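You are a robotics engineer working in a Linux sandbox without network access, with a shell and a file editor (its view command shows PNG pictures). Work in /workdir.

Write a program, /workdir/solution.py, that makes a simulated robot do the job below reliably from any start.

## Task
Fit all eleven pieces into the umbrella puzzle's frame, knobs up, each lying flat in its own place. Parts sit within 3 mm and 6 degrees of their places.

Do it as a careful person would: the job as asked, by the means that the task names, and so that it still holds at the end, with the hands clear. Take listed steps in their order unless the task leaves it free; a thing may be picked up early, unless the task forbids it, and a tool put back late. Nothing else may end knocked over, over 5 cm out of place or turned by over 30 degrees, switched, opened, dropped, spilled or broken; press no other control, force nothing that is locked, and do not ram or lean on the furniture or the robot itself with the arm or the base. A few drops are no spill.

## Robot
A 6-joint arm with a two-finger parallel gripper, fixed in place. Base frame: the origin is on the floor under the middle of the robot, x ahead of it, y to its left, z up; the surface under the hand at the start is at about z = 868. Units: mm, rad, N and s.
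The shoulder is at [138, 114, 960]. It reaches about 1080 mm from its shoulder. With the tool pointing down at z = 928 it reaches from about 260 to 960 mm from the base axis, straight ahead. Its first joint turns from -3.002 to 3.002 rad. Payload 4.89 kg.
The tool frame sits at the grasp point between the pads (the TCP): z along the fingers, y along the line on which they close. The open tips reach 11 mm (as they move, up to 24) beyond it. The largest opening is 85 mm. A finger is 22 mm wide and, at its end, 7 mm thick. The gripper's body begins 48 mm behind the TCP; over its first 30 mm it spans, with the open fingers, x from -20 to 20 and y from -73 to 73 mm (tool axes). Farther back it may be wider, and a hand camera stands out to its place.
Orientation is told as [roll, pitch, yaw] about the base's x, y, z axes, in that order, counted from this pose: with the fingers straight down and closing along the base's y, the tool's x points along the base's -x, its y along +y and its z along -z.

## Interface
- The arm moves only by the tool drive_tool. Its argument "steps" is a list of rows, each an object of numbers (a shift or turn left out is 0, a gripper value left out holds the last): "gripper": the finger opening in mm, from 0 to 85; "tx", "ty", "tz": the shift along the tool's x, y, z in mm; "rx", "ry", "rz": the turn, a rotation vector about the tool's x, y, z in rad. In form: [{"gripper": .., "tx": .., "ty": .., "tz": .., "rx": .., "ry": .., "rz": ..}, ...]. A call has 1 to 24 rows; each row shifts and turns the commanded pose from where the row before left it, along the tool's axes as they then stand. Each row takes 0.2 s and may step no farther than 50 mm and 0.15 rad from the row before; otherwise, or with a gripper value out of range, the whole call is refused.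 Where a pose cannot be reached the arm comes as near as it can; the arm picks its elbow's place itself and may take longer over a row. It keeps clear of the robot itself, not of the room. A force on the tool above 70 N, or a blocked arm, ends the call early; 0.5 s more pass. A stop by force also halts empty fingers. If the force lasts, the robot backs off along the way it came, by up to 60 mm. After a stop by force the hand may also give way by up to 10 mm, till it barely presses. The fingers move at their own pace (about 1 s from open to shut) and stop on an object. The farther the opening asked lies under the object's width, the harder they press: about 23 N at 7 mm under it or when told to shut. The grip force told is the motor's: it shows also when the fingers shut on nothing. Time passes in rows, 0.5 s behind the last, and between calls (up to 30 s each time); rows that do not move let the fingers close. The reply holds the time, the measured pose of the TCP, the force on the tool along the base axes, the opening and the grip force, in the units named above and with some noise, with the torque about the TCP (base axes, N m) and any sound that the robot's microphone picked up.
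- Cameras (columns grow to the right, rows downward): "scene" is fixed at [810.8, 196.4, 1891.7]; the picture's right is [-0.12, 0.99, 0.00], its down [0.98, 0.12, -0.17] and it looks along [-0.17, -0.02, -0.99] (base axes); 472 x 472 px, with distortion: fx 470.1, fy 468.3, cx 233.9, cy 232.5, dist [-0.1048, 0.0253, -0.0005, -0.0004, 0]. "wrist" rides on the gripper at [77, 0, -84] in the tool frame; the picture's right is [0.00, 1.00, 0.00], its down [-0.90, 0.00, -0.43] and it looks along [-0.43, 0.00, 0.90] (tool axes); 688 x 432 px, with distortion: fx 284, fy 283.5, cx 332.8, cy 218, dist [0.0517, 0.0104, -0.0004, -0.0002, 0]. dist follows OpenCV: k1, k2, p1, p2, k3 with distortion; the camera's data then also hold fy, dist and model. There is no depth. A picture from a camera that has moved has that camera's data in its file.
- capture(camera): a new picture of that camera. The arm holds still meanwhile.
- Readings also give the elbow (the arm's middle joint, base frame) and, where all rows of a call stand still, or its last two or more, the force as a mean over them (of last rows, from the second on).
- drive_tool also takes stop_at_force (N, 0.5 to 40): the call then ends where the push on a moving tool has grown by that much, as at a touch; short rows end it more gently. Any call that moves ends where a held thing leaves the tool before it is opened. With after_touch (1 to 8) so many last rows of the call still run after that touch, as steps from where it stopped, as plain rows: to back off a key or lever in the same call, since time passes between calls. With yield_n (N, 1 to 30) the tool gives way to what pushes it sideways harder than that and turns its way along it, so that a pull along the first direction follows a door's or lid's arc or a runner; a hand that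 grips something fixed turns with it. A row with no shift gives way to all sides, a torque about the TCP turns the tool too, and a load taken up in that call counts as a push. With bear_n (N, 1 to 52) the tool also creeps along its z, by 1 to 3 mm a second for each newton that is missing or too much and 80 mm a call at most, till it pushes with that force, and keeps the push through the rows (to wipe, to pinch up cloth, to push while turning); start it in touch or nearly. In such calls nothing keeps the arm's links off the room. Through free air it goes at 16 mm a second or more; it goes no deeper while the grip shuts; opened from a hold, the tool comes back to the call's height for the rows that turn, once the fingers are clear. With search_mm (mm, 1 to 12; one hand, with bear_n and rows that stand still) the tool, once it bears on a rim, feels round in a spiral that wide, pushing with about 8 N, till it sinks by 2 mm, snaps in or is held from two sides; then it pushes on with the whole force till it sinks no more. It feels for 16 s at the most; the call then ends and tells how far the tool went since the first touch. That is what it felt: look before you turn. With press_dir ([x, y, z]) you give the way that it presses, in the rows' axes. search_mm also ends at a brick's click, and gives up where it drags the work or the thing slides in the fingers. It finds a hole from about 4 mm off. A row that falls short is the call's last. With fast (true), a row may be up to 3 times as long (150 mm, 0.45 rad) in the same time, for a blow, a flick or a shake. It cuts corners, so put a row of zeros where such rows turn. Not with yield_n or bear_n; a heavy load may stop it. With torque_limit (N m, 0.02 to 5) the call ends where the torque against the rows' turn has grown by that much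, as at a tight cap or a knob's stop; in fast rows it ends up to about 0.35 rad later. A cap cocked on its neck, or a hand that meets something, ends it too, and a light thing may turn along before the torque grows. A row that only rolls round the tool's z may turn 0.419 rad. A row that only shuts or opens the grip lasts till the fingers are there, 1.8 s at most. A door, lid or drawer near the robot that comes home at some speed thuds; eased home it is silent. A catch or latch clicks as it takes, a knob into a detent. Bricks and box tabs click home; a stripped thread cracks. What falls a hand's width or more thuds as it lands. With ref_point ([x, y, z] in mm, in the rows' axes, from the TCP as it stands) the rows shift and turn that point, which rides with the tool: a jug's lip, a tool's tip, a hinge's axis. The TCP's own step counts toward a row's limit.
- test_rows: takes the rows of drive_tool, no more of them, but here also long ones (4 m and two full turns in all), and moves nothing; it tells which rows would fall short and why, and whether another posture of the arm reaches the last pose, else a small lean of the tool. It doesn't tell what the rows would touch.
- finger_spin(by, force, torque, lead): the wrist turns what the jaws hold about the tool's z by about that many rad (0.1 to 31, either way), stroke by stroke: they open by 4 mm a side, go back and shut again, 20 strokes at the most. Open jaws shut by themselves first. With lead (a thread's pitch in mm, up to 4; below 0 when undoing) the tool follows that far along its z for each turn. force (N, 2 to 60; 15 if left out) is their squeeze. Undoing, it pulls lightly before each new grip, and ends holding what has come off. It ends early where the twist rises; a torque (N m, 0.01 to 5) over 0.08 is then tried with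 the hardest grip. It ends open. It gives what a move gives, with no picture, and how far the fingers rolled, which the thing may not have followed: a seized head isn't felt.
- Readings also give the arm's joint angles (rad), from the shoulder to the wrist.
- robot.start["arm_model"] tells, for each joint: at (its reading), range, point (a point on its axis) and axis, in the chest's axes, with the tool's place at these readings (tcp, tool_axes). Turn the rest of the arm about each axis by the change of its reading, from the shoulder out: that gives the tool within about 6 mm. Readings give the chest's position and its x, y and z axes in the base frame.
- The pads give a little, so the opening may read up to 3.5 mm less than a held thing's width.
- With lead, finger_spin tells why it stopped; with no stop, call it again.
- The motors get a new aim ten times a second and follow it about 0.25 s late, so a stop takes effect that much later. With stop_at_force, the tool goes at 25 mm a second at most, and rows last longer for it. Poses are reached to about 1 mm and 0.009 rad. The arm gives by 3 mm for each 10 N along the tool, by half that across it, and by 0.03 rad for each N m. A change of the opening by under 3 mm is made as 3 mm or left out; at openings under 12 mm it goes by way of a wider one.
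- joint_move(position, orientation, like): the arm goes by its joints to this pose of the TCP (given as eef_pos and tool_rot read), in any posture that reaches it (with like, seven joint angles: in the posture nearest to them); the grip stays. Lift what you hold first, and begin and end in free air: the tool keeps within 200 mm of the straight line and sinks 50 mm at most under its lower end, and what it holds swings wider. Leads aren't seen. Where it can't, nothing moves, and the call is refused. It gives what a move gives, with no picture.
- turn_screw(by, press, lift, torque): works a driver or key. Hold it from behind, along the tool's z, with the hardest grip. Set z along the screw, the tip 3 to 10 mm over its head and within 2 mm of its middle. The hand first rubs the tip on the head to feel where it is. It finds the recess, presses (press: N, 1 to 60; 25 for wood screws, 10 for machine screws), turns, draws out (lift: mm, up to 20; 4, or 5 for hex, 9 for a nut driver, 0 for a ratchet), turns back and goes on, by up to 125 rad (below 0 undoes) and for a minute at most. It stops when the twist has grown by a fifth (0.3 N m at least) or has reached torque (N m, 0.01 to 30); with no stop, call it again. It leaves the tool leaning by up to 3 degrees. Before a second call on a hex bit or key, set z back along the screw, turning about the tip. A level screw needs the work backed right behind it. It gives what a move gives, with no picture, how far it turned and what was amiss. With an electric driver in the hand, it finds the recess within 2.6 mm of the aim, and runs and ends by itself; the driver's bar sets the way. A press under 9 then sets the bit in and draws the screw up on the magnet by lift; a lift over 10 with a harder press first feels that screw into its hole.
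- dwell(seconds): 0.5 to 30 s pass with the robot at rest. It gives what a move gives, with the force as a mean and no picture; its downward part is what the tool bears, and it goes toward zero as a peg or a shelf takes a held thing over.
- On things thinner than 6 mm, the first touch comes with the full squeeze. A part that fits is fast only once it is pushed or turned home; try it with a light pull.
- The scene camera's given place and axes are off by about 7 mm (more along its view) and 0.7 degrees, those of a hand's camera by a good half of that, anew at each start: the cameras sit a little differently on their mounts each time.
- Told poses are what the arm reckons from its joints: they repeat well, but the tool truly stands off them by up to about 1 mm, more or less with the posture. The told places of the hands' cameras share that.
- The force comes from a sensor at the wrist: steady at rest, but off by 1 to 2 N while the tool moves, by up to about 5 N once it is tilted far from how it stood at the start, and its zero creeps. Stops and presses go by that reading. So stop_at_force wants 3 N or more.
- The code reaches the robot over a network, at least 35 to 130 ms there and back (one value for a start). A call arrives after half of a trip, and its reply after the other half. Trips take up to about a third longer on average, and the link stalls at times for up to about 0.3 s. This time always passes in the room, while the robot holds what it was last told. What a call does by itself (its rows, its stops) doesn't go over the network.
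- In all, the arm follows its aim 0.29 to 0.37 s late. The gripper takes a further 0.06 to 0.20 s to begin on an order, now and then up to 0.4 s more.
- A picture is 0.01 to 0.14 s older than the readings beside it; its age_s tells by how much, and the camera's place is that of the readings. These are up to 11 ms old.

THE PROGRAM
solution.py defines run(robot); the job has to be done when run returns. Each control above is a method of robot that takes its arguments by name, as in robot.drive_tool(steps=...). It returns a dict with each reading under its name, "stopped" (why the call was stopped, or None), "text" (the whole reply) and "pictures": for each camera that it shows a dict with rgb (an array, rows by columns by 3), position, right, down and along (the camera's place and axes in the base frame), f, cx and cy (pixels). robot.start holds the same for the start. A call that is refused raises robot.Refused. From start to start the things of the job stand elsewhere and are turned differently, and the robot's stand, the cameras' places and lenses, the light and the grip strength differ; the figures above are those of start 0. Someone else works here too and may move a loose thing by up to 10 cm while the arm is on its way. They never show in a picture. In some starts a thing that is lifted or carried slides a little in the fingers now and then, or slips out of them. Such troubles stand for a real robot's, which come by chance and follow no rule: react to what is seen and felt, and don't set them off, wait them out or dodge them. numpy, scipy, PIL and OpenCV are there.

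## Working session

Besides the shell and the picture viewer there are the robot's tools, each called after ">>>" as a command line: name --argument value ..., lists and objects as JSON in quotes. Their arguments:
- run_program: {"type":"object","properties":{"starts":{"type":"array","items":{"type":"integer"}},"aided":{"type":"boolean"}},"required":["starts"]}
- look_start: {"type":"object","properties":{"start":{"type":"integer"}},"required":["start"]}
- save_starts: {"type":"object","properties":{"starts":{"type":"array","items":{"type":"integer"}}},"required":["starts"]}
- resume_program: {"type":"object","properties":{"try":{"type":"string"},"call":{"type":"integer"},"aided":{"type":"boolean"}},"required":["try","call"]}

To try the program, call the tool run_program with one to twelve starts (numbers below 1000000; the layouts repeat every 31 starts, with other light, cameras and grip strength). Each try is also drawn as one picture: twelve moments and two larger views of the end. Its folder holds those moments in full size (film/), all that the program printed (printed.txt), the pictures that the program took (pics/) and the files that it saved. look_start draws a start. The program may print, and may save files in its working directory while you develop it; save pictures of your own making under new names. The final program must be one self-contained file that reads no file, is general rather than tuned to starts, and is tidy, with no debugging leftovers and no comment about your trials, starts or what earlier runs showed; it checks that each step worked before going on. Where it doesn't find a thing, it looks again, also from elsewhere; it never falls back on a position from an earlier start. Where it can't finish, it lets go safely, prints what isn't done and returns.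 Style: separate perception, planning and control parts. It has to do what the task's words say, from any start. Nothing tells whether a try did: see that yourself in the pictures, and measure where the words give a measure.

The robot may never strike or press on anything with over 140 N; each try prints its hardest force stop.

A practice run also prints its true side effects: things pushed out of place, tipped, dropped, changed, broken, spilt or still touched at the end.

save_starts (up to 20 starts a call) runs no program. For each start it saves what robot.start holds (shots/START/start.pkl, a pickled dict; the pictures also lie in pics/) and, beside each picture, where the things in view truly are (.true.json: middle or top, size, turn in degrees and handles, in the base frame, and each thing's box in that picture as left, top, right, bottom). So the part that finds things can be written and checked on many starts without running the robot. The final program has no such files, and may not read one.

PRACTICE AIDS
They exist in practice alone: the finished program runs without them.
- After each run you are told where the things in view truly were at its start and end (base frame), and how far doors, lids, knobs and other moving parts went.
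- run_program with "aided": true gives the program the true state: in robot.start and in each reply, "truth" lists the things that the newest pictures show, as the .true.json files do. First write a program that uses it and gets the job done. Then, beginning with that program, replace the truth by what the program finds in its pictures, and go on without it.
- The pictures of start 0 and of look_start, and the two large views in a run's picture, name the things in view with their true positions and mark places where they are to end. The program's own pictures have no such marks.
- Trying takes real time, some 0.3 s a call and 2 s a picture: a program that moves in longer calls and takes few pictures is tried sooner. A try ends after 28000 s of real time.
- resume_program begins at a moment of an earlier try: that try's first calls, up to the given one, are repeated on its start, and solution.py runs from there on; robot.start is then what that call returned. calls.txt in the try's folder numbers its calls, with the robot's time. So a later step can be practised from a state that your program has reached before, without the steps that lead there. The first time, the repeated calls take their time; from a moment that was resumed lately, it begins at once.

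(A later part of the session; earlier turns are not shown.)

```bash
cd /workdir/dev && cat b_see.py
```

```text
# ================================================================== perception

Fit = namedtuple("Fit", "pose support seen")   # shares of the outline: on an edge, in view
Edges = namedtuple("Edges", "pixels normals weights visible")

ON_A_PLANE = (20, 20, 0.3, 0.003, 0.003, 0.5)  # how far a fit may stray: shifts, turns


def finger_blocks(opening):
    """Convex blocks, as corner points in the tool's axes, that cover both fingers."""
    gap = opening / 2
    tip = float(np.interp(opening, [0, 24, 40, 60, 85], [24.2, 24.1, 22.5, 19, 11.5]))
    slices = [[(11, gap, gap + 7.5, tip), (11, gap, gap + 7.5, tip - 38)],
              [(11, gap + 6, gap + 9, tip), (11, gap + 6, gap + 15, tip - 8),
               (11, gap + 1, gap + 15, tip - 38)],
              [(14, gap + 2, gap + 20, tip - 36), (14, gap + 1, gap + 34, tip - 60)],
              [(20, gap + 8, gap + 28, tip - 38), (20, 2, 75, -48), (20, 2, 75, -70)]]
    return [np.array([(x, side * y, z) for half, inner, outer, z in block
                      for x in (-half, half) for y in (inner, outer)])
            for side in (-1, 1) for block in slices]


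def chroma(rgb):
    logs = np.log(np.maximum(rgb, 0) + 8.0)
    return np.stack([logs[..., 0] - logs[..., 1], logs[..., 2] - logs[..., 1]], -1)


class View:
    """A picture, its camera, and a mask of what the fingers leave free."""

    def __init__(self, picture, mount=np.eye(4), tool=None, opening=None):
        self.image = cv2.GaussianBlur(np.asarray(picture["rgb"], np.float32), (0, 0), 0.6)
        axes = np.array([picture["right"], picture["down"], picture["along"]], float).T
        self.told = shift(*picture["position"])
        self.told[:3, :3] = Rotation.from_matrix(axes).as_matrix()
        self.focal = np.array([picture["f"], picture.get("fy", picture["f"])], float)
        self.centre = np.array([picture["cx"], picture["cy"]], float)
        self.dist = np.asarray(picture.get("dist", np.zeros(5)), float)
        self.tool, self.opening = tool, opening
        self.remount(mount)

    def remount(self, mount):
        """Take account of how the camera sits off its told place."""
        self.pose = self.told @ mount
        self.free = np.zeros(self.image.shape[:2], np.uint8)
        self.free[2:-2, 2:-2] = 1
        if self.tool is not None:
            for block in finger_blocks(self.opening):
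                self.cover(self.free, put(self.tool, block))

    def project(self, points, pose=None):
        pose = self.pose if pose is None else pose
        local = (points - pose[:3, 3]) @ pose[:3, :3]
        depth = np.maximum(local[..., 2], 0.25 * np.hypot(local[..., 0], local[..., 1]) + 1e-6)
        x, y = local[..., 0] / depth, local[..., 1] / depth
        k1, k2, p1, p2, k3 = self.dist
        r2 = x * x + y * y
        near = np.minimum(r2, 2.5)
        gain = 1 + near * (k1 + near * (k2 + near * k3))
        bent = np.stack([x * gain + 2 * p1 * x * y + p2 * (r2 + 2 * x * x),
                         y * gain + 2 * p2 * x * y + p1 * (r2 + 2 * y * y)], -1)
        return bent * self.focal + self.centre

    def cover(self, mask, points, convex=True):
        """Blank out in a mask what a body with these corners hides."""
        pixels = np.round(self.project(points)).astype(np.int32)
        pixels = cv2.convexHull(pixels) if convex else pixels
        cv2.fillPoly(mask, [pixels], 0)
        cv2.polylines(mask, [pixels], True, 0, 2)

    def without(self, knobs=(), bodies=()):
        """The free mask less the knobs at some poses and some (piece, pose) bodies."""
        mask = self.free.copy()
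        ring = circle(KNOB_RADIUS)
        for pose in knobs:
            self.cover(mask, np.vstack([put(pose, 0.8 * ring), put(pose, ring, KNOB_HEIGHT)]))
        for piece, pose in bodies:
            for z in (0, -THICKNESS / 2, -THICKNESS):
                self.cover(mask, put(pose, piece.outline, z), convex=False)
        return mask

    def colours(self, pixels):
        grid = np.float32(pixels).reshape(len(pixels), -1, 2)
        found = cv2.remap(self.image, grid, None, cv2.INTER_CUBIC, None, cv2.BORDER_REPLICATE)
        return found.reshape(pixels.shape[:-1] + (3,))

    def shows(self, pixels, mask=None):
        grid = np.float32(pixels).reshape(len(pixels), -1, 2)
        found = cv2.remap(self.free if mask is None else mask, grid, None, cv2.INTER_NEAREST)
        return found.reshape(pixels.shape[:-1]) > 0


class Chart:
    """A view redrawn to scale on a square of a level plane: columns along x, rows along y."""

    def __init__(self, view, middle, half, z, step):
        ticks = np.arange(-half, half + step / 2, step)
        self.step = step
        self.xy = np.stack(np.meshgrid(ticks + middle[0], ticks + middle[1]), -1)
        pixels = view.project(put(np.eye(4), self.xy, z))
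        self.image, self.valid = view.colours(pixels), view.shows(pixels)

    def edge_field(self, blur):
        """Edges as complex numbers: their sharpness (0 to 1) at twice their normals' angle."""
        logs = np.log(np.maximum(self.image, 0) + 20)
        slope = cv2.Sobel(logs, cv2.CV_32F, 1, 0) + 1j * cv2.Sobel(logs, cv2.CV_32F, 0, 1)
        field = (slope ** 2).mean(2) * ndimage.binary_erosion(self.valid, iterations=2)
        return ndimage.gaussian_filter(field / (np.abs(field) + 0.25 ** 2), blur)

    def edge_match(self, field, points, normals, yaw):
        """How well an outline, turned by yaw, lies on edges with its middle at each cell."""
        rotation = turn(z=yaw)[:2, :2]
        cells = np.round(points @ rotation.T / self.step).astype(int)
        size = np.abs(cells).max()
        kernel = np.zeros((2 * size + 1, 2 * size + 1), complex)
        doubled = (normals @ rotation.T @ (1, 1j)) ** 2 / len(points)
        np.add.at(kernel, (cells[:, 1] + size, cells[:, 0] + size), doubled)
        return correlate(field.real, kernel.real) + correlate(field.imag, kernel.imag)

    def peak(self, score):
        cell = np.unravel_index(np.argmax(score), score.shape)
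        return float(score[cell]), *self.xy[cell]


def correlate(image, kernel):
    return cv2.filter2D(np.float32(image), -1, np.float32(kernel),
                        borderType=cv2.BORDER_CONSTANT)


def find_edges(view, points, normals, pose, reach, mask, face=None):
    """Seek the edge of a face within reach (pixels) of each point of its outline. The face
    has the given chroma, or, with none given, is brighter than what lies beside it."""
    pixels = view.project(put(pose, points))
    along = unit(view.project(put(pose, points + normals[:, ::-1] * (-0.1, 0.1))) - pixels)
    across = along[:, ::-1] * (-1, 1)
    step, margin = 0.5, 4
    ticks = np.arange(-reach - margin * step, reach + (margin + 0.5) * step, step)
    profile = view.colours(pixels[:, None] + ticks[:, None] * across[:, None])
    slope = ndimage.gaussian_filter1d(profile, 0.9, axis=1, order=1, mode="nearest") / step
    inside = profile[:, :-2 * margin]
    if face is None:
        strength, likeness = np.maximum(-slope.mean(2), 0), 1.0
    else:
        strength = np.sqrt((slope ** 2).mean(2))
        spread = 0.1 + 0.2 * np.linalg.norm(face)
        likeness = np.exp(-((chroma(inside) - face) ** 2).sum(2) / (2 * spread ** 2))
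    before, here, after = (strength[:, margin + d:len(ticks) - margin + d] for d in (-1, 0, 1))
    contrast = here / (inside.mean(2) + 25)
    merit = (here > before) * (here >= after) * likeness * contrast ** 2 / (contrast ** 2 + 0.002)
    ticks = ticks[margin:-margin]
    best = np.arange(len(points)), np.argmax(merit * np.exp(-0.25 * (ticks / reach) ** 2), 1)
    bend = np.minimum(before[best] - 2 * here[best] + after[best], -1e-6)
    found = ticks[best[1]] + step * np.clip((before[best] - after[best]) / (2 * bend), -1, 1)
    visible = view.shows(pixels + 1.5 * across, mask) & view.shows(pixels - 1.5 * across, mask)
    weights = np.where(visible & (merit[best] > 0.12), merit[best], 0)
    return Edges(pixels + found[:, None] * across, across, weights, visible)


def edge_errors(view, points, pose, edges, camera=None):
    return ((view.project(put(pose, points), camera) - edges.pixels) * edges.normals).sum(1)


def robust_solve(errors, weights, values, spread, scale, rounds=3):
    """Gauss-Newton steps on pixel errors, with values expected within spread of zero."""
    probes = np.diag(np.minimum(np.asarray(spread, float) * 1e-2, 1e-3))
    prior = 1 / np.asarray(spread, float) ** 2
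    for _ in range(rounds):
        now = errors(values)
        slopes = np.stack([(errors(values + p) - now) / p.sum() for p in probes], 1)
        weighted = slopes.T * (2 * weights / (1 + (now / scale) ** 2) ** 2)
        values = values - np.linalg.solve(weighted @ slopes + np.diag(prior),
                                          weighted @ now + prior * values)
    return values


def fit_outline(view, points, normals, guess, spread, reaches, mask, face=None, trust=1.0):
    """Draw an outline on to the edges in a view, seeking them ever nearer by."""
    values = np.zeros(6)
    for reach in reaches:
        edges = find_edges(view, points, normals, guess @ nudge(values), reach, mask, face)
        values = robust_solve(lambda v: edge_errors(view, points, guess @ nudge(v), edges),
                              edges.weights * trust, values, spread, 0.6 * reach)
    pose = guess @ nudge(values)
    good = (edges.weights > 0) & (np.abs(edge_errors(view, points, pose, edges)) < 0.8)
    return Fit(pose, good.sum() / max(edges.visible.sum(), 1), edges.visible.mean())


def fit_frame(view, guess, reaches=(5, 3, 1.5), seated=(), loose=(), spread=ON_A_PLANE):
    """The frame's pose, with some pieces in it and some (piece, pose) pairs above it."""
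    knobs = [guess @ piece.seat for piece in seated] + [pose for _, pose in loose]
    trust = np.where(np.isin(FRAME_OWNER, [PIECES.index(p) for p in seated]), 0.1, 1.0)
    return fit_outline(view, FRAME_POINTS, FRAME_NORMALS, guess, spread, reaches,
                       view.without(knobs, loose), trust=trust)


def find_frame(view, middle, half, z, seated=(), loose=()):
    """Search a square for the frame, turned any way."""
    chart = Chart(view, middle, half, z, 3.0)
    field = chart.edge_field(1.0)
    peaks = sorted((*chart.peak(chart.edge_match(field, FRAME_POINTS, FRAME_NORMALS, yaw)), yaw)
                   for yaw in np.radians(np.arange(0, 360, 3)))
    fits = [fit_frame(view, flat(x, y, z, yaw), (6, 3, 1.5), seated, loose,
                      (20, 20, 4, 0.01, 0.01, 0.5)) for _, x, y, yaw in peaks[-5:]]
    return max(fits, key=lambda fit: fit.support * min(fit.seen, 0.4))


def calibrate(views, guesses, frame):
    """From views of the frame all round: how the hand camera sits, and the frame's pose."""
    values = np.zeros(10)
    spread = (4, 4, 4, 0.01, 0.01, 0.01, 30, 30, 3, 0.2)

    def frame_at(v):
        return frame @ flat(*v[6:])

    def errors(v):
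        return np.concatenate([edge_errors(view, FRAME_POINTS, frame_at(v), found,
                                           view.told @ nudge(v[:6]))
                               for view, found in zip(views, edges)])

    edges = [find_edges(view, FRAME_POINTS, FRAME_NORMALS, guess, 1.5, view.free)
             for view, guess in zip(views, guesses)]
    weights = np.concatenate([found.weights for found in edges])
    for scale in (100, 5, 1.5):
        values = robust_solve(errors, weights, values, spread, scale)
    return nudge(values[:6]), frame_at(values), np.median(np.abs(errors(values)[weights > 0]))


def table_chroma(views, frame):
    """The chroma of the table round the frame, against which tints are judged."""
    ring = np.vstack([trace(rectangle(*np.add(FRAME_HALF, gap)), 5)[0] for gap in (30, 50, 70)])
    samples = []
    for view in views:
        pixels = view.project(put(frame, ring, -FRAME_HEIGHT))
        samples.append(chroma(view.colours(pixels))[view.shows(pixels)])
    return np.median(np.vstack(samples), 0)


def wood_match(rgb, wood):
    """From 0 to 1: how like the table's wood some colours are."""
    return np.exp(-((chroma(rgb) - wood) ** 2).sum(-1) / (2 * 0.12 ** 2))


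def tint_match(piece, tints):
    """From 0 to 1: how like the piece's paint some tints are."""
    full = np.linalg.norm(piece.tint)
    along = tints @ piece.tint / full
    aside = np.abs(tints @ (piece.tint[::-1] * (-1, 1))) / full
    return (np.clip((along / full - 0.2) / 0.45, 0, 1)
            * np.clip(2 - aside / (0.04 + 0.25 * np.abs(along)), 0, 1)
            * np.clip(4 - 2 * along / full, 0, 1))


def fit_piece(view, piece, guess, wood, reaches=(4, 2.5, 1.5), spread=ON_A_PLANE, mask=None):
    """A piece's pose near a guess; no support where its paint does not show there."""
    mask = view.without([guess]) if mask is None else mask
    pixels = view.project(put(guess, piece.face))
    shades = chroma(view.colours(pixels))[view.shows(pixels, mask)]
    painted = tint_match(piece, shades - wood) > 0.4
    if painted.sum() < max(3, 0.3 * len(shades)):
        return Fit(guess, 0.0, len(shades) / len(pixels))
    return fit_outline(view, piece.points, piece.normals, guess, spread, reaches, mask,
                       np.median(shades[painted], 0))


def stencil(piece, yaw, step):
    """A kernel that adds up a turned piece's face and takes off a band round it."""
    fine = 4
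    size = int((piece.radius + 8) / step)
    canvas = np.zeros(((2 * size + 1) * fine,) * 2, np.uint8)
    middle = len(canvas) // 2
    corners = np.int32(np.round(put(turn(z=yaw), piece.outline)[:, :2] * fine / step + middle))
    face = cv2.fillPoly(canvas.copy(), [corners], 1)
    band = cv2.polylines(canvas, [corners], True, 1, int(10 * fine / step)) > face
    cv2.circle(face, (middle, middle), int(KNOB_RADIUS * fine / step), 0, -1)
    kernel = face / face.sum() - band / band.sum()
    return cv2.resize(kernel, (2 * size + 1,) * 2, interpolation=cv2.INTER_AREA) * fine ** 2


def sightings(chart, z, piece, wood, count, any_yaw=False):
    """Yield the likeliest poses of a piece on a chart drawn at height z, by paint and shape."""
    paint = tint_match(piece, chroma(chart.image) - wood) * chart.valid
    if paint.sum() * chart.step ** 2 < 30:
        return
    yaws = np.radians(np.arange(0, 360, 10))
    scores = np.stack([correlate(paint, stencil(piece, yaw, chart.step)) for yaw in yaws])
    near, turns = (int(45 / chart.step), 18) if any_yaw else (int(8 / chart.step), 2)
    for _ in range(count):
        k, row, column = np.unravel_index(np.argmax(scores), scores.shape)
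        if scores[k, row, column] < 0.15:
            return
        scores[np.arange(k - turns, k + turns + 1) % len(yaws),
               max(row - near, 0):row + near + 1, max(column - near, 0):column + near + 1] = 0
        yield flat(*chart.xy[row, column], z, yaws[k])


def find_piece(view, chart, z, piece, wood):
    """The best fit of a piece that lies knob up anywhere on a chart drawn at height z."""
    best = Fit(None, 0.0, 0.0)
    for guess in sightings(chart, z, piece, wood, 8):
        fit = fit_piece(view, piece, guess, wood, (5, 3))
        fit = fit_piece(view, piece, levelled(fit.pose, z), wood, (2, 1.5))
        best = max(best, fit, key=merit_of)
        if merit_of(best) > 0.93:
            break
    return best


def merit_of(fit):
    return fit.support * min(1.0, fit.seen / 0.6)


def find_box(views, woods, frame, back):
    """The pose of the box's foot and a score. Its rim and bottom lie on edges, no table shows
    within them, and it stands between the table's edges and off the frame."""
    points, normals = trace(rectangle(*BOX_RIM), 4.0)
    field, bare = 0, 0
    for view, wood in zip(views, woods):
        for height, weight in ((BOX_HEIGHT, 1.0), (0.0, 0.4)):
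            chart = Chart(view, frame[:2, 3], 900, back[2, 3] + height, 4.0)
            edges = chart.edge_field(1.0)
            field = field + weight * (edges - ndimage.gaussian_filter(edges, 6))
            bare = bare + 0.25 * wood_match(chart.image, wood) * chart.valid
    depth = -put(np.linalg.inv(back), chart.xy)[..., 0]
    room = ((depth > BOX_RIM[1] - 20) & (depth < TABLE_DEPTH - 100)
            & (np.linalg.norm(chart.xy - frame[:2, 3], axis=2) > BOX_RIM[1] + FRAME_HALF[0]))
    handicap = np.where(room, ndimage.uniform_filter(bare, int(200 / chart.step)), np.inf)
    score, x, y, yaw = max(
        (*chart.peak(chart.edge_match(field, points, normals, yaw) - handicap), yaw)
        for yaw in np.radians(np.arange(0, 180, 1.5)))
    return flat(x, y, back[2, 3], yaw), score


def find_table_edge(view, frame, wood, table_z, yaws):
    """Where the table's wood ends along a straight line, seen from the frame towards one of
    the yaws: a pose on that line whose x axis points off the table."""
    out, along = np.meshgrid(np.arange(90.0, 700, 3), np.arange(-300.0, 301, 6))
    best = (-np.inf, None)
    for yaw in yaws:
        axes = flat(frame[0, 3], frame[1, 3], table_z, yaw)
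        pixels = view.project(put(axes, np.stack([out, along], -1)))
        colours, shown = view.colours(pixels), view.shows(pixels)
        wooden = wood_match(colours, wood)
        drop = ((wooden[:, :-6] - wooden[:, 6:]) * shown[:, 6:]).mean(0)
        drop = ndimage.gaussian_filter1d(drop, 1.5)
        k = int(np.argmax(drop))
        if drop[k] > best[0]:
            best = (drop[k], axes @ shift(out[0, k + 3]))
    return best[1], best[0]
```

```bash
cd /workdir/dev && cat c_plan.py
```

```text
# ================================================================== planning
#
# The hand is planned in stances (x, y, z, heading, lean): the place of the point between the
# pads that meets the knob, a turn about the vertical, and a lean about the level line on which
# the fingers close. A lean above zero brings the hand camera over the fingertips.

GRIP_DEPTH = 17.0               # from the TCP to the point that meets the knob
TIP_DEPTH = 24.2                # from the TCP to the ends of the nearly shut fingers
FINGER_HALF_WIDTH = 11.0
WIDE, NARROW = 26.0, 18.0       # openings: round a loose knob, and among others
CAMERA_PLACE = np.array([77.0, 0.0, -84.0])
PLUMB_LEAN = 0.27               # at this lean the camera sees straight down past the fingers
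BEST_LEAN = 0.42
CARRY_HEIGHT = 66.0             # of a stance over the table: a held piece clears all knobs
HAND_BALLS = np.array([         # x, y, z and radius of balls that cover hand and camera
    (0, -22, -10, 20), (0, 22, -10, 20), (0, -42, -45, 28), (0, 42, -45, 28), (0, 0, -75, 45),
    (0, 0, -115, 45), (0, 0, -155, 45), (0, 0, -200, 45), (0, 0, -260, 50),
    (82, 0, -92, 28), (-45, 0, -105, 28)], float)
POSTURES = np.array(list(itertools.product(np.radians(np.arange(-180, 180, 5)),
                                           np.arange(-0.42, 0.78, 0.07))))

Grasp = namedtuple("Grasp", "heading lean cost")    # the heading counts from the piece's yaw


class Setback(Exception):
    """A step did not work out."""


def wrap(angle):
    return (angle + np.pi) % (2 * np.pi) - np.pi


def tool_at(stances):
    stances = np.asarray(stances, float)
    heading, lean = stances[..., 3], stances[..., 4]
    y = np.stack([-np.sin(heading), np.cos(heading), 0 * heading], -1)
    z = -np.stack([np.cos(heading) * np.sin(lean), np.sin(heading) * np.sin(lean),
                   np.cos(lean)], -1)
    tools = np.zeros(stances.shape[:-1] + (4, 4))
    tools[..., :3, :] = np.stack([np.cross(y, z), y, z, stances[..., :3] - GRIP_DEPTH * z], -1)
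    tools[..., 3, 3] = 1
    return tools


def stance_of(tool):
    heading = np.arctan2(-tool[0, 1], tool[1, 1])
    lean = np.arctan2(-tool[:2, 2] @ (np.cos(heading), np.sin(heading)), -tool[2, 2])
    return np.r_[put(tool, (0, 0, GRIP_DEPTH)), heading, lean]


def at_height(stances, z):
    stances = np.array(stances, float)
    stances[..., 2] = z
    return stances


def grip_stance(pose, heading, lean):
    """The stance that holds an upright knob with the fingertips just clear of the piece."""
    height = 2.5 + (TIP_DEPTH - GRIP_DEPTH) * np.cos(lean) + FINGER_HALF_WIDTH * abs(np.sin(lean))
    point = pose[:3, 3] + np.multiply.outer(height, pose[:3, 2])
    return np.concatenate([point, np.stack([heading + yaw_of(pose), lean], -1)], -1)


def finger_gap(points, opening):
    """The distance of points, given in the tool's axes, from the fingers."""
    x, y, z = np.abs(points[..., 0]), np.abs(points[..., 1]) - opening / 2, points[..., 2]
    thickness = np.interp(TIP_DEPTH - z, [0, 8, 36, 60], [8, 15, 16, 34])
    sides = np.stack([x - FINGER_HALF_WIDTH, np.maximum(-y, y - thickness), z - TIP_DEPTH], -1)
    return np.linalg.norm(np.maximum(sides, 0), axis=-1)


def in_tool_axes(tools, points):
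    return np.einsum("npi,nij->npj", points[None] - tools[:, None, :3, 3], tools[:, :3, :3])


def knob_gap(stances, knobs, opening):
    """For each stance, the least distance between the fingers and the knobs at some poses."""
    if not knobs:
        return np.full(len(stances), np.inf)
    axes = np.vstack([put(pose, [(0, 0, z) for z in (4, 10, 15, 17.5)]) for pose in knobs])
    return finger_gap(in_tool_axes(tool_at(stances), axes), opening).min(1) - KNOB_RADIUS


def blindness(piece, headings, leans):
    """For each grasp, how poorly the outline that the fingers leave in sight fixes a piece."""
    local = in_tool_axes(tool_at(grip_stance(np.eye(4), headings, leans)),
                         put(np.eye(4), piece.points))
    seen = np.all([finger_gap(local + share * (CAMERA_PLACE - local), 2 * KNOB_RADIUS) > 1.5
                   for share in np.arange(0.04, 0.5, 0.04)], 0)
    (x, y), (nx, ny) = piece.points.T, piece.normals.T
    slopes = np.stack([nx, ny, (x * ny - y * nx) / piece.radius], 1)
    information = np.einsum("np,pi,pj->nij", seen, slopes, slopes) + 0.05 * np.eye(3)
    return np.sqrt(np.trace(np.linalg.inv(information), axis1=1, axis2=2))


class Arm:
    """The arm's measures, and its elbow-up posture for poses of the tool."""

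    def __init__(self, start):
        model = start["arm_model"]
        point, axis = np.array(model["point"]), np.array(model["axis"])
        self.foot = np.array(start["chest position"]) + point[0]
        self.upper = np.linalg.norm(np.cross(point[3] - point[1], axis[1]))
        self.fore = np.linalg.norm(np.cross(point[4] - point[3], axis[1]))
        self.fore_aside, self.wrist_aside = (point[4:6] - point[0]) @ axis[1]
        self.link = abs((point[6] - point[5]) @ axis[5])
        self.hand = (np.array(model["tcp"]) - point[5]) @ axis[6]
        self.roll_limit = min(np.abs(model["range"][6]))

    def posture(self, tools):
        """The joints' places from elbow to hand, the hand's roll, and the slack (in mm or
        hundredths of a rad) that is left to the nearest limit."""
        x, z = tools[:, :3, 0], tools[:, :3, 2]
        wrist = tools[:, :3, 3] - self.hand * z - self.foot
        radius = np.maximum(np.hypot(wrist[:, 0], wrist[:, 1]), abs(self.wrist_aside))
        pan = np.arctan2(wrist[:, 1], wrist[:, 0]) - np.arcsin(self.wrist_aside / radius)
        ahead = np.stack([np.cos(pan), np.sin(pan), 0 * pan], 1)
        aside = np.cross((0, 0, 1), ahead)
        link = unit(np.cross(z, aside))
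        knuckle = wrist - self.link * link
        out, up = (knuckle * ahead).sum(1), knuckle[:, 2]
        span = np.hypot(out, up)
        spread = (self.upper ** 2 + span ** 2 - self.fore ** 2) / (2 * self.upper * span)
        rise = np.arctan2(up, out) + np.arccos(np.clip(spread, -1, 1))
        elbow = (self.upper * (np.cos(rise)[:, None] * ahead + np.outer(np.sin(rise), (0, 0, 1)))
                 + self.fore_aside * aside)
        roll = np.arctan2(-(x * np.cross(z, link)).sum(1), -(x * link).sum(1))
        slack = np.min([self.upper + self.fore - 5 - span, out - 190,
                        100 * (self.roll_limit - 0.04 - np.abs(roll)),
                        100 * (0.88 - np.abs((z * aside).sum(1)))], 0)
        chain = [elbow, knuckle + (self.fore_aside - self.wrist_aside) * aside, knuckle, wrist]
        return np.stack(chain, 1) + self.foot, roll, slack


class Planner:
    """Chooses stances and routes that the arm reaches clear of wall, box and table."""

    def __init__(self, arm, back):
        self.arm = arm
        self.back = back            # on the table's back edge, x towards the wall
        self.box = None             # until it is found, the box may stand anywhere

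    @property
    def table_z(self):
        return self.back[2, 3]

    @property
    def carry_z(self):
        return self.table_z + CARRY_HEIGHT

    def box_gap(self, points):
        above = points[..., 2] - self.table_z - BOX_HEIGHT
        if self.box is None:
            return above
        beside = np.abs(put(np.linalg.inv(self.box), points)[..., :2]) - BOX_FLAPS
        return np.hypot(np.linalg.norm(np.maximum(beside, 0), axis=-1), np.maximum(above, 0))

    def check(self, stances):
        """For each stance the margin, below zero where it is ruled out, and the hand's roll."""
        tools = tool_at(stances)
        chain, roll, slack = self.arm.posture(tools)
        hand = np.einsum("nij,bj->nbi", tools[:, :3, :3], HAND_BALLS[:, :3]) + tools[:, None, :3, 3]
        links = [chain[:, k] + share * (chain[:, k + 1] - chain[:, k]) for k, shares in
                 enumerate([(0.6, 0.7, 0.8, 0.9), (-0.15, 0.2, 0.5, 0.8), (-0.2, 0.2, 0.6, 1)])
                 for share in shares]
        balls = np.concatenate([hand, np.stack(links, 1)], 1)
        radii = np.r_[HAND_BALLS[:, 3], [46] * len(links)]
        wall = -put(np.linalg.inv(self.back), balls)[..., 0]
        room = (np.minimum(wall, self.box_gap(balls)) - radii).min(1) - 8
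        over_table = (balls[:, 2:, 2] - radii[2:]).min(1) - self.table_z - 12
        return np.min([slack, room, 3 * over_table], 0), roll

    def strain(self, stances):
        """A cost for working at stances and rising from them; endless where that cannot be."""
        low, roll = self.check(stances)
        high, high_roll = self.check(at_height(stances, np.maximum(stances[:, 2], self.carry_z)))
        margin = np.where(np.abs(roll - high_roll) < 1, np.minimum(low, high), -1)
        return np.where(margin > 2, 1.5 * np.exp(-np.maximum(margin, 0) / 8), np.inf)

    def grip_strain(self, pose, knobs, postures=POSTURES):
        stances = grip_stance(pose, *postures.T)
        gap = knob_gap(stances, knobs, NARROW)
        return self.strain(stances) + np.where(gap > 0.8, 1.5 * np.exp(-gap / 2), np.inf)

    def seat_cost(self, piece, seat, knobs):
        """For each of the postures, the cost of holding a piece so at its seat."""
        headings, leans = POSTURES.T
        return (self.grip_strain(seat, knobs) + blindness(piece, headings, leans)
                + 4 * (leans - BEST_LEAN) ** 2)

    def transfer(self, piece, pose, seat, knobs):
        """The best grasp from a pose to the seat, and the least cost that any pose allows."""
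        at_seat = self.seat_cost(piece, seat, knobs)
        cost = at_seat + self.grip_strain(pose, knobs)
        best = np.argmin(cost)
        return Grasp(*POSTURES[best], cost[best]), at_seat.min()

    def free_spots(self, piece, frame, taken):
        """Places on the table with room for a piece, the handiest first."""
        depth, along = np.meshgrid(np.arange(90, TABLE_DEPTH - piece.radius - 15, 20),
                                   np.arange(-320, 321, 20))
        spots = put(self.back, np.stack([-depth.ravel(), along.ravel()], 1), THICKNESS)
        beside = np.abs(put(np.linalg.inv(frame), spots)[:, :2]) - FRAME_HALF
        gaps = [np.linalg.norm(np.maximum(beside, 0), axis=1), self.box_gap(spots) - 50]
        gaps += [np.linalg.norm(spots[:, :2] - xy, axis=1) - radius for xy, radius in taken]
        gap = np.min(gaps, 0) - piece.radius
        reach = np.linalg.norm(spots[:, :2] - self.arm.foot[:2], axis=1)
        cost = (np.maximum(np.abs(reach - 620) - 80, 0) + np.maximum(280 - gaps[1], 0)
                + 0.5 * gaps[0] + 3 * np.maximum(35 - gap, 0))
        return [spots[k] for k in np.argsort(cost) if gap[k] > 12]

    def staging(self, piece, pose, seat, knobs, spot):
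        """A grasp, and a pose at a spot from which a fresh grasp takes the piece to its seat."""
        first = self.grip_strain(pose, knobs) + (POSTURES[:, 1] - BEST_LEAN) ** 2
        last = self.seat_cost(piece, seat, knobs)
        options = []
        for swing in np.radians(np.arange(-180, 180, 20)):
            rest = flat(*spot, yaw_of(pose) + swing)
            there = self.grip_strain(rest, knobs)
            best = np.argmin(first + there)
            cost = first[best] + there[best] + (there + last).min() + 0.02 * abs(swing)
            options.append((Grasp(*POSTURES[best], cost), rest))
        return min(options, key=lambda option: option[0].cost)

    def viewpoint(self, target, distance, heading, lean=PLUMB_LEAN, firmness=0.1):
        """A stance, near the given heading and lean, that shows a target clear of the fingers."""
        postures = np.array(list(itertools.product(np.radians(np.arange(-180, 180, 10)),
                                                   np.arange(-0.5, 1.11, 0.07))))
        stances = np.c_[np.zeros((len(postures), 3)), postures + (heading, 0)]
        sighted = CAMERA_PLACE + distance * np.array([-np.sin(PLUMB_LEAN), 0, np.cos(PLUMB_LEAN)])
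        stances[:, :3] = target - (tool_at(stances) @ np.r_[sighted, 1])[:, :3]
        stances[:, 2] = np.maximum(stances[:, 2], self.carry_z)
        cost = (self.strain(stances) + firmness * np.abs(postures[:, 0])
                + np.abs(postures[:, 1] - lean))
        if not np.isfinite(cost.min()):
            raise Setback("no stance shows that place")
        return stances[np.argmin(cost)]

    def route(self, start, goal):
        """Closely spaced stances from one stance to another, by way of a third if need be."""
        least = min(self.check(np.array([start, goal]))[0].min() - 1, 0)
        for corners in self.route_options(start, goal):
            path = np.vstack([np.linspace(a, b, 2 + int(max(
                np.linalg.norm((b - a)[:3]) / 32, np.linalg.norm((b - a)[3:]) / 0.13)))[1:]
                for a, b in zip(corners, corners[1:])])
            margin, roll = self.check(np.vstack([start, path]))
            if margin.min() >= least and np.abs(np.diff(roll)).max() < 1:
                return path
        raise Setback("no clear route")

    def route_options(self, start, goal):
        swing = wrap(goal[3] - start[3])
        goals = [np.r_[goal[:3], start[3] + way, goal[4]]
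                 for way in (swing, swing - np.copysign(2 * np.pi, swing))]
        yield from ([start, end] for end in goals)
        middle = (start + goal)[:2] / 2
        bearing = np.arctan2(*(middle - self.arm.foot[:2])[::-1])
        hubs = [self.arm.foot[:2] + reach * np.array([np.cos(angle), np.sin(angle)])
                for reach in (480, 560, 640, 720, 800)
                for angle in bearing + np.arange(-0.6, 0.61, 0.15)]
        hubs.sort(key=lambda xy: np.linalg.norm(xy - start[:2]) + np.linalg.norm(xy - goal[:2]))
        top = max(start[2], goal[2])
        for z, hub, end in itertools.product((top, top + 120, top + 260), hubs, goals):
            yield [start, np.r_[hub, z, (start[3:] + end[3:]) / 2], end]
            yield [start, np.r_[hub, z, start[3:]], np.r_[hub, z, end[3:]], end]


def best_seat(piece, neighbours):
    """The pose in the frame's axes with the most play for a piece, and that play, given the
    poses of the pieces that lie in its pocket already."""
    points, normals = [], []
    for index, other in enumerate(PIECES):
        if other.pocket == piece.pocket:
            points.append(FRAME_POINTS[FRAME_OWNER == index])
            normals.append(FRAME_NORMALS[FRAME_OWNER == index])
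            if other is not piece:
                pose = neighbours.get(other, other.seat)
                spare = 0 if other in neighbours else 0.15
                points.append(put(pose, other.points + spare * other.normals)[:, :2])
                normals.append(other.normals @ pose[:2, :2].T)
    points, normals = np.vstack(points), np.vstack(normals)
    nearest = cKDTree(points).query(piece.points + piece.seat[:2, 3])[1]
    facing = (normals[nearest] * piece.normals).sum(1) < -0.98
    nearest = nearest[facing]

    def pose_at(v):
        return piece.seat @ flat(v[0], v[1], 0, v[2] / piece.radius)

    def gaps(v):
        own = put(pose_at(v), piece.points[facing])[:, :2]
        return ((own - points[nearest]) * normals[nearest]).sum(1)

    found = optimize.minimize(lambda v: np.logaddexp.reduce(-gaps(v) / 0.08), np.zeros(3)).x
    return pose_at(found), gaps(found).min()


def work_order(frame, foot):
    """Shared pockets first, each from its far end, so that the hand leans over empty seats."""
    order = []
    for _, group in itertools.groupby(PIECES, lambda piece: piece.pocket):
        group = list(group)
        first, last = (apart(frame @ piece.seat, shift(*foot)) for piece in (group[0], group[-1]))
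        order += group if first > last else group[::-1]
    return order
```

```bash
cd /workdir/dev && cat d_ctl.py z_dbg.py build.py
```

```text
# ================================================================== control

ROWS_PER_CALL = 24
HOVER = 3.0                     # of a piece's underside over the frame before it goes in


class Hand:
    """Moves the arm and keeps its newest readings."""

    def __init__(self, robot):
        self.robot = robot
        self.reading = robot.start
        self.mount = np.eye(4)

    @property
    def tool(self):
        roll, pitch, yaw = self.reading["tool_rot"]
        return (shift(*self.reading["eef_pos"]) @ turn(z=yaw) @ turn(y=pitch) @ turn(x=roll)
                @ turn(y=np.pi))

    @property
    def opening(self):
        return self.reading["grip_width"]

    def look(self):
        picture = self.robot.capture(camera="wrist")["pictures"]["wrist"]
        return View(picture, self.mount, self.tool, self.opening)

    def send(self, rows, **options):
        try:
            self.reading = self.robot.drive_tool(steps=rows, **options)
        except self.robot.Refused as refusal:
            raise Setback(f"a move was refused: {refusal}") from refusal
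        return not self.reading["stopped"]

    def grip(self, opening):
        self.send([{"gripper": opening}, {"tx": 0.0}])

    def follow(self, tools, settle=0, **options):
        """Go through poses of the tool; False if the arm was stopped on the way."""
        rows = [dict(zip(("tx", "ty", "tz", "rx", "ry", "rz"), offset(a, b).tolist()))
                for a, b in zip([self.tool, *tools], tools)] + [{"tx": 0.0}] * settle
        return all(self.send(rows[k:k + ROWS_PER_CALL], **options)
                   for k in range(0, len(rows), ROWS_PER_CALL))

    def slide(self, goal, step=25.0, settle=0, **options):
        """Go straight to a pose of the tool; False if the arm was stopped on the way."""
        start = self.tool
        way = offset(start, goal)
        count = 1 + int(max(np.linalg.norm(way[:3]) / step, np.linalg.norm(way[3:]) / 0.1))
        return self.follow([start @ nudge(way * (k + 1) / count) for k in range(count)],
                           settle, **options)

    def feel_down(self, distance, force=3.0):
        """Sink slowly; True if something was touched."""
        return not self.slide(shift(z=-distance) @ self.tool, 0.6, stop_at_force=force)

    def rise(self, z):
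        short = z - stance_of(self.tool)[2]
        if short > 2 and not self.slide(shift(z=short) @ self.tool, max(short / 8, 12.0), 1):
            raise Setback("the hand could not rise")

    def line_up(self, hold, goal, radius):
        """Bring a held thing exactly to a pose. The arm skips steps under a millimetre, so
        each correction is made as a short step away and back."""
        for attempt in range(14):
            now = self.tool @ hold
            swing = wrap(yaw_of(goal) - yaw_of(now))
            allowed = 0.16 + 0.015 * attempt
            straight = abs(swing) * radius < allowed
            if straight and apart(now, goal) < allowed:
                return
            end = shift(*(goal - now)[:3, 3]) @ now @ turn(z=0 if straight else swing)
            away = shift(1.7, 1.7, 1.7) @ end @ turn(z=0 if straight else 0.025)
            if not self.follow([pose @ np.linalg.inv(hold) for pose in (away, end)], 1):
                raise Setback("the hand was stopped while lining up")


# ================================================================== the job

class Job:
    """What is known of the table, and the steps of the work."""

    def __init__(self, robot):
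        self.robot = robot
        self.hand = Hand(robot)
        self.planner = None
        self.frame = None
        self.wood = None            # the table's chroma in the hand camera
        self.loose = {}             # piece: where it was last seen
        self.seated = {}            # piece: its pose in the frame's axes
        self.held = None            # the piece in the fingers
        self.hold = None            # and its pose in the tool's axes

    # ---------------------------------------------------------------- moving about

    def travel(self, stance):
        self.hand.rise(self.planner.carry_z)
        path = self.planner.route(stance_of(self.hand.tool), stance)
        arrived = self.hand.follow(list(tool_at(path)), 2)
        if not arrived or np.linalg.norm(stance_of(self.hand.tool)[:3] - stance[:3]) > 8:
            raise Setback("the arm fell short on its way")

    def look_at(self, target, distance, heading=None, **wishes):
        heading = stance_of(self.hand.tool)[3] if heading is None else heading
        self.travel(self.planner.viewpoint(target, distance, heading, **wishes))
        return self.hand.look()

    def scene_view(self):
        return View(self.robot.capture(camera="scene")["pictures"]["scene"])

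    def knobs_besides(self, piece):
        return ([pose for other, pose in self.loose.items() if other is not piece]
                + [self.frame @ pose for other, pose in self.seated.items() if other is not piece])

    # ---------------------------------------------------------------- getting to know the table

    def survey(self):
        self.hand.rise(TABLE_Z + BOX_HEIGHT + 70)
        self.hand.grip(WIDE)
        scene = View(self.robot.start["pictures"]["scene"])
        top = TABLE_Z + FRAME_HEIGHT
        middle = scene.pose[:2, 3] + scene.pose[:2, 2] * (top - scene.pose[2, 3]) / scene.pose[2, 2]
        fit = find_frame(scene, middle, 700, top)
        if merit_of(fit) < 0.85:
            raise Setback("the frame is not to be seen")
        self.frame = levelled(fit.pose, top)
        self.pin(scene, fit.pose)
        wood = table_chroma([scene], self.frame)
        bearing = np.arctan2(self.frame[1, 3], self.frame[0, 3])
        yaws = bearing + np.radians(np.arange(-70, 71))
        back, _ = find_table_edge(scene, self.frame, wood, TABLE_Z, yaws)
        self.planner = Planner(Arm(self.robot.start), back)
        views = [self.look_at(put(back, (-TABLE_DEPTH / 2, side * 420, BOX_HEIGHT / 2)), 480,
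                              yaw_of(back) - side * 2.2, lean=1.0, firmness=0.5)
                 for side in (1, -1)]
        rough = self.frame
        over = self.look_at(self.frame[:3, 3], 420)
        self.frame = levelled(find_frame(over, self.frame[:2, 3], 300, top).pose, top)
        self.wood = table_chroma([over], self.frame)
        self.planner.box, _ = find_box([scene, *views], [wood, self.wood, self.wood], self.frame, back)
        self.calibrate_hand()
        self.pin(scene, rough)
        for view in views:
            view.remount(self.hand.mount)
        table_z = self.frame[2, 3] - FRAME_HEIGHT
        self.planner.back, _ = find_table_edge(scene, self.frame, wood, table_z, yaws)
        self.planner.box, _ = find_box([scene, *views], [wood, self.wood, self.wood], self.frame,
                                       self.planner.back)

    def pin(self, scene, seen):
        """Shift the scene camera so that the frame that it sees falls on the known one."""
        scene.remount(np.linalg.inv(scene.told) @ shift(*(self.frame - seen)[:3, 3]) @ scene.pose)

    def calibrate_hand(self):
        bearing = np.arctan2(self.frame[1, 3], self.frame[0, 3])
        views, guesses = [], []
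        for swing, lean in ((-2.6, 0.6), (-1.5, 0.15), (0.0, -0.15), (1.3, 0.55), (2.5, 0.25)):
            view = self.look_at(self.frame[:3, 3], 230, bearing + swing, lean=lean, firmness=0.5)
            fit = fit_frame(view, self.frame, (12, 6, 3, 1.5), spread=(20, 20, 6, 0.02, 0.02, 0.2))
            if fit.support > 0.85:
                views.append(view)
                guesses.append(fit.pose)
        self.hand.mount, self.frame, error = calibrate(views, guesses, self.frame)
        for view in views:
            view.remount(self.hand.mount)
        self.wood = table_chroma(views, self.frame)

    def note_pieces(self, view, middle, half, pieces):
        z = self.planner.table_z + THICKNESS
        chart = Chart(view, middle, half, z, 2.0)
        for piece in pieces:
            fit = find_piece(view, chart, z, piece, self.wood)
            if merit_of(fit) > 0.8:
                self.loose[piece] = levelled(fit.pose, z)

    def missing(self):
        return [p for p in PIECES if p not in self.loose and p not in self.seated]

    def sweep(self):
        """Look the table over until every piece has been seen."""
        for depth, along in ((450, 280), (450, 0), (450, -280), (280, -280), (110, -240),
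                             (110, 0), (110, 260), (280, 280)):
            if not self.missing():
                return
            target = put(self.planner.back, (-depth, along, 0))
            try:
                view = self.look_at(target, 290, yaw_of(self.planner.back), firmness=0.3)
            except Setback:
                continue
            self.note_pieces(view, target, 240, self.missing())

    # ---------------------------------------------------------------- keeping track

    def track_frame(self, view):
        top = self.planner.table_z + FRAME_HEIGHT
        loose = [(self.held, view.tool @ self.hold)] if self.held else []
        fit = fit_frame(view, levelled(self.frame, top), seated=self.seated, loose=loose)
        if fit.support < 0.75:
            raise Setback("the frame is not where it was")
        self.frame = fit.pose

    def track_held(self, view):
        if self.hand.opening < KNOB_RADIUS:
            self.held = None
            raise Setback("it slipped out of the fingers")
        fit = fit_piece(view, self.held, view.tool @ self.hold, self.wood, (3, 1.5),
                        (1.0, 0.3, 0.2, 0.004, 0.004, 0.03))
        if fit.support < 0.7:
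            raise Setback("it has shifted in the fingers")
        self.hold = np.linalg.inv(view.tool) @ fit.pose

    def track_seated(self, view, piece, guess):
        bodies = [(self.held, view.tool @ self.hold)] if self.held else []
        mask = view.without(self.knobs_besides(piece) + [self.frame @ guess], bodies)
        fit = fit_piece(view, piece, self.frame @ guess, self.wood, (3, 1.5),
                        (0.7, 0.7, 0.05, 0.001, 0.001, 0.02), mask)
        return fit._replace(pose=levelled(np.linalg.inv(self.frame) @ fit.pose, 0))

    # ---------------------------------------------------------------- handling a piece

    def pick(self, piece, grasp):
        pose = self.loose.pop(piece)
        if abs(self.hand.opening - WIDE) > 2:
            self.hand.grip(WIDE)
        self.travel(at_height(grip_stance(pose, *grasp[:2]), self.planner.carry_z))
        fit = fit_piece(self.hand.look(), piece, pose, self.wood, (6, 3, 1.5))
        if fit.support < 0.8:
            raise Setback("it is not where it was")
        pose = levelled(fit.pose, pose[2, 3])
        if not self.hand.slide(tool_at(grip_stance(pose, *grasp[:2])), 4.0, stop_at_force=5.0):
            raise Setback("the fingers met something on the way down")
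        self.hand.grip(0.0)
        self.held, self.hold = piece, np.linalg.inv(self.hand.tool) @ pose
        if abs(self.hand.opening - 2 * KNOB_RADIUS) > 3.5:
            raise Setback("the fingers did not close on the knob")
        self.hold[1, 3] = 0
        view = self.hand.look()
        fit = fit_piece(view, piece, view.tool @ self.hold, self.wood,
                        spread=(2.0, 0.5, 0.1, 0.003, 0.003, 0.1))
        self.hold = np.linalg.inv(view.tool) @ fit.pose

    def carry_over(self, pose):
        stance = stance_of(pose @ np.linalg.inv(self.hold))
        self.travel(at_height(stance, self.planner.carry_z))

    def release(self):
        self.hand.grip(NARROW)
        self.held = None
        self.hand.rise(self.planner.carry_z)

    def set_down(self, rest):
        piece = self.held
        self.carry_over(rest)
        self.track_held(self.hand.look())
        self.hand.slide(shift(z=4) @ rest @ np.linalg.inv(self.hold), 4.0, stop_at_force=4.0)
        self.hand.feel_down(8)
        self.loose[piece] = levelled(self.hand.tool @ self.hold, rest[2, 3])
        self.release()

    def insert(self):
        piece, lift = self.held, shift(z=THICKNESS + HOVER)
        self.carry_over(self.frame @ piece.seat)
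        view = self.hand.look()
        self.track_held(view)
        self.track_frame(view)
        self.hand.slide(lift @ self.frame @ piece.seat @ np.linalg.inv(self.hold), 3.0, 1,
                        stop_at_force=4.0)
        for attempt in range(5):
            view = self.hand.look()
            self.track_held(view)
            self.track_frame(view)
            seat, play = best_seat(piece, self.seated)
            self.hand.line_up(self.hold, lift @ self.frame @ seat, piece.radius)
            self.hand.feel_down(THICKNESS + HOVER + 3)
            reached = np.linalg.inv(self.frame) @ self.hand.tool @ self.hold
            if reached[2, 3] < 2:
                return levelled(reached, 0)
            self.hand.slide(shift(z=THICKNESS + HOVER - reached[2, 3]) @ self.hand.tool, 4.0, 1)
        raise Setback("it does not go in")

    def fit_in(self, piece):
        if piece not in self.loose:
            self.sweep()
        if piece not in self.loose:
            raise Setback("it is not to be seen")
        planner, seat, knobs = self.planner, self.frame @ piece.seat, self.knobs_besides(piece)
        grasp, least = planner.transfer(piece, self.loose[piece], seat, knobs)
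        if grasp.cost > least + 0.8:
            taken = [(pose[:2, 3], p.radius) for p, pose in self.loose.items() if p is not piece]
            spot = planner.free_spots(piece, self.frame, taken)[0]
            grasp, rest = planner.staging(piece, self.loose[piece], seat, knobs, spot)
            self.pick(piece, grasp)
            self.set_down(rest)
            grasp, _ = planner.transfer(piece, self.loose[piece], seat, knobs)
        self.pick(piece, grasp)
        reached = self.insert()
        self.release()
        view = self.hand.look()
        self.seated[piece] = reached
        self.track_frame(view)
        self.seated[piece] = self.track_seated(view, piece, reached).pose

    def do(self):
        self.survey()
        self.sweep()
        for piece in work_order(self.frame, self.planner.arm.foot):
            try:
                self.fit_in(piece)
            except Setback as setback:
                print(f"{piece.name}: {setback}")
                if self.held:
                    self.hand.feel_down(50)
                self.release()


def run(robot):
    Job(robot).do()
import pickle as _pk, time as _time, traceback as _tb
np.set_printoptions(suppress=True,linewidth=200,precision=2)
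_LOG=[];_T=[]
def _say(*a): _T.append('%3d '%len(_LOG)+' '.join(str(x) for x in a))
def _f(v): return '['+' '.join('%.2f'%x for x in v)+']'
def _o(a,b): return _f(offset(a,b)*[1,1,1,57.3,57.3,57.3])
def _p(P): return 'None' if P is None else '(%.1f %.1f %.1f y%.1f t%.1f)'%(*P[:3,3],np.degrees(yaw_of(P)),np.degrees(tilt_of(P)))
class _Rec:
    def __init__(s,r): s._r=r; s.start=r.start; s.Refused=r.Refused
    def __getattr__(s,n):
        f=getattr(s._r,n)
        def g(**k):
            r=f(**k); q=dict(r); q['pictures']={c:{a:b for a,b in p.items() if a!='rgb'} for c,p in (r.get('pictures') or {}).items()}
            j=_J[0]; st=None
            if n=='capture': st=dict(tool=j.hand.tool,opening=j.hand.opening,mount=j.hand.mount,frame=j.frame,wood=j.wood,held=j.held and j.held.name,hold=None if j.hold is None else j.hold.copy(),loose={p.name:v for p,v in j.loose.items()},seated={p.name:v for p,v in j.seated.items()},back=j.planner and j.planner.back,box=j.planner and j.planner.box)
            _LOG.append((n,k,q,st))
            if r.get('sound') or 'thud' in r['text']: _say('SOUND',r['text'].split('\n')[-1])
            return r
        return g
_J=[None]
def _wrap(o,n,after=None,before=None):
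    f=o[n] if isinstance(o,dict) else getattr(o,n,None)
    if f is None: return
    def g(*a,**k):
        if before: before(*a,**k)
        r=f(*a,**k)
        if after: after(r,*a,**k)
        return r
    if isinstance(o,dict): o[n]=g
    else: setattr(o,n,g)
_G=globals();_Q=[0]
def _q(d): _Q[0]+=d
_wrap(Job,'__init__',lambda r,s,*a:_J.__setitem__(0,s))
_wrap(_G,'fit_piece',lambda r,v,p,g,*a,**k:_Q[0] or _say('  fit',p.name,'%.2f %.2f'%r[1:3],_o(g,r.pose)))
_wrap(_G,'fit_frame',lambda r,v,g,*a,**k:_Q[0] or _say('  fitframe %.2f %.2f'%r[1:3],_o(g,r.pose)))
_wrap(_G,'find_piece',lambda r,v,c,z,p,*a,**k:(_q(-1),r.support>.5 and _say('  find',p.name,'%.2f %.2f'%r[1:3],_p(r.pose))),lambda *a,**k:_q(1))
_wrap(_G,'find_frame',lambda r,*a,**k:(_q(-1),_say('  findframe %.2f %.2f'%r[1:3],_p(r.pose))),lambda *a,**k:_q(1))
_wrap(_G,'find_box',lambda r,*a:_say('BOX',_p(r[0]),'%.2f'%r[1]))
_wrap(_G,'find_table_edge',lambda r,*a:_say('WALL',_p(r[0]),'%.2f'%r[1]))
_wrap(_G,'calibrate',lambda r,v,*a:_say('CAL',len(v),_o(np.eye(4),r[0]),_p(r[1]),'%.2f'%r[2]))
_wrap(_G,'best_seat',lambda r,p,*a:_say('  seat',_o(p.seat,r[0]),'play %.2f'%r[1]))
_wrap(Job,'pick',None,lambda s,p,g,*a:_say('PICK',p.name,_f(g[:3]),'t',s.hand.reading['time_s']))
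_wrap(Job,'set_down',None,lambda s,*a:_say('SETDOWN'))
_wrap(Job,'insert',None,lambda s,*a:_say('  hold',_f(s.hold[:3,3]),'w',s.hand.opening))
_wrap(Hand,'line_up',lambda r,s,h,g,*a:_say('  lined',_o(g,s.tool@h)))
_wrap(Hand,'feel_down',lambda r,s,*a,**k:_say('  FEEL',r,_J[0].held and _o(_J[0].frame@_J[0].held.seat,s.tool@_J[0].hold),s.reading['ft_force']))
_si=Setback.__init__
Setback.__init__=lambda s,*a:(_say('SETBACK',*a),_si(s,*a))[1]
_run=run
def run(robot):
    t=_time.time()
    try: _run(_Rec(robot))
    except Exception: print(_tb.format_exc()[-900:])
    _say('END real',round(_time.time()-t),'cpu',round(_time.process_time()))
    open('trace.txt','w').write('\n'.join(_T)+'\n'); _pk.dump((robot.start,_LOG),open('log.pkl','wb'))
import sys,os
os.chdir('/workdir/dev')
s='\n\n'.join(open(f).read().rstrip()+'\n' for f in ('a_head.py','b_see.py','c_plan.py','d_ctl.py') if os.path.exists(f))
open('sol.py','w').write(s)
if 'dbg' in sys.argv: s+='\n\n'+open('z_dbg.py').read()
for a in sys.argv[1:]:
    if a.endswith('.py'): s+='\n\n'+open(a).read()
if len(sys.argv)>1: open('../solution.py','w').write(s)
```

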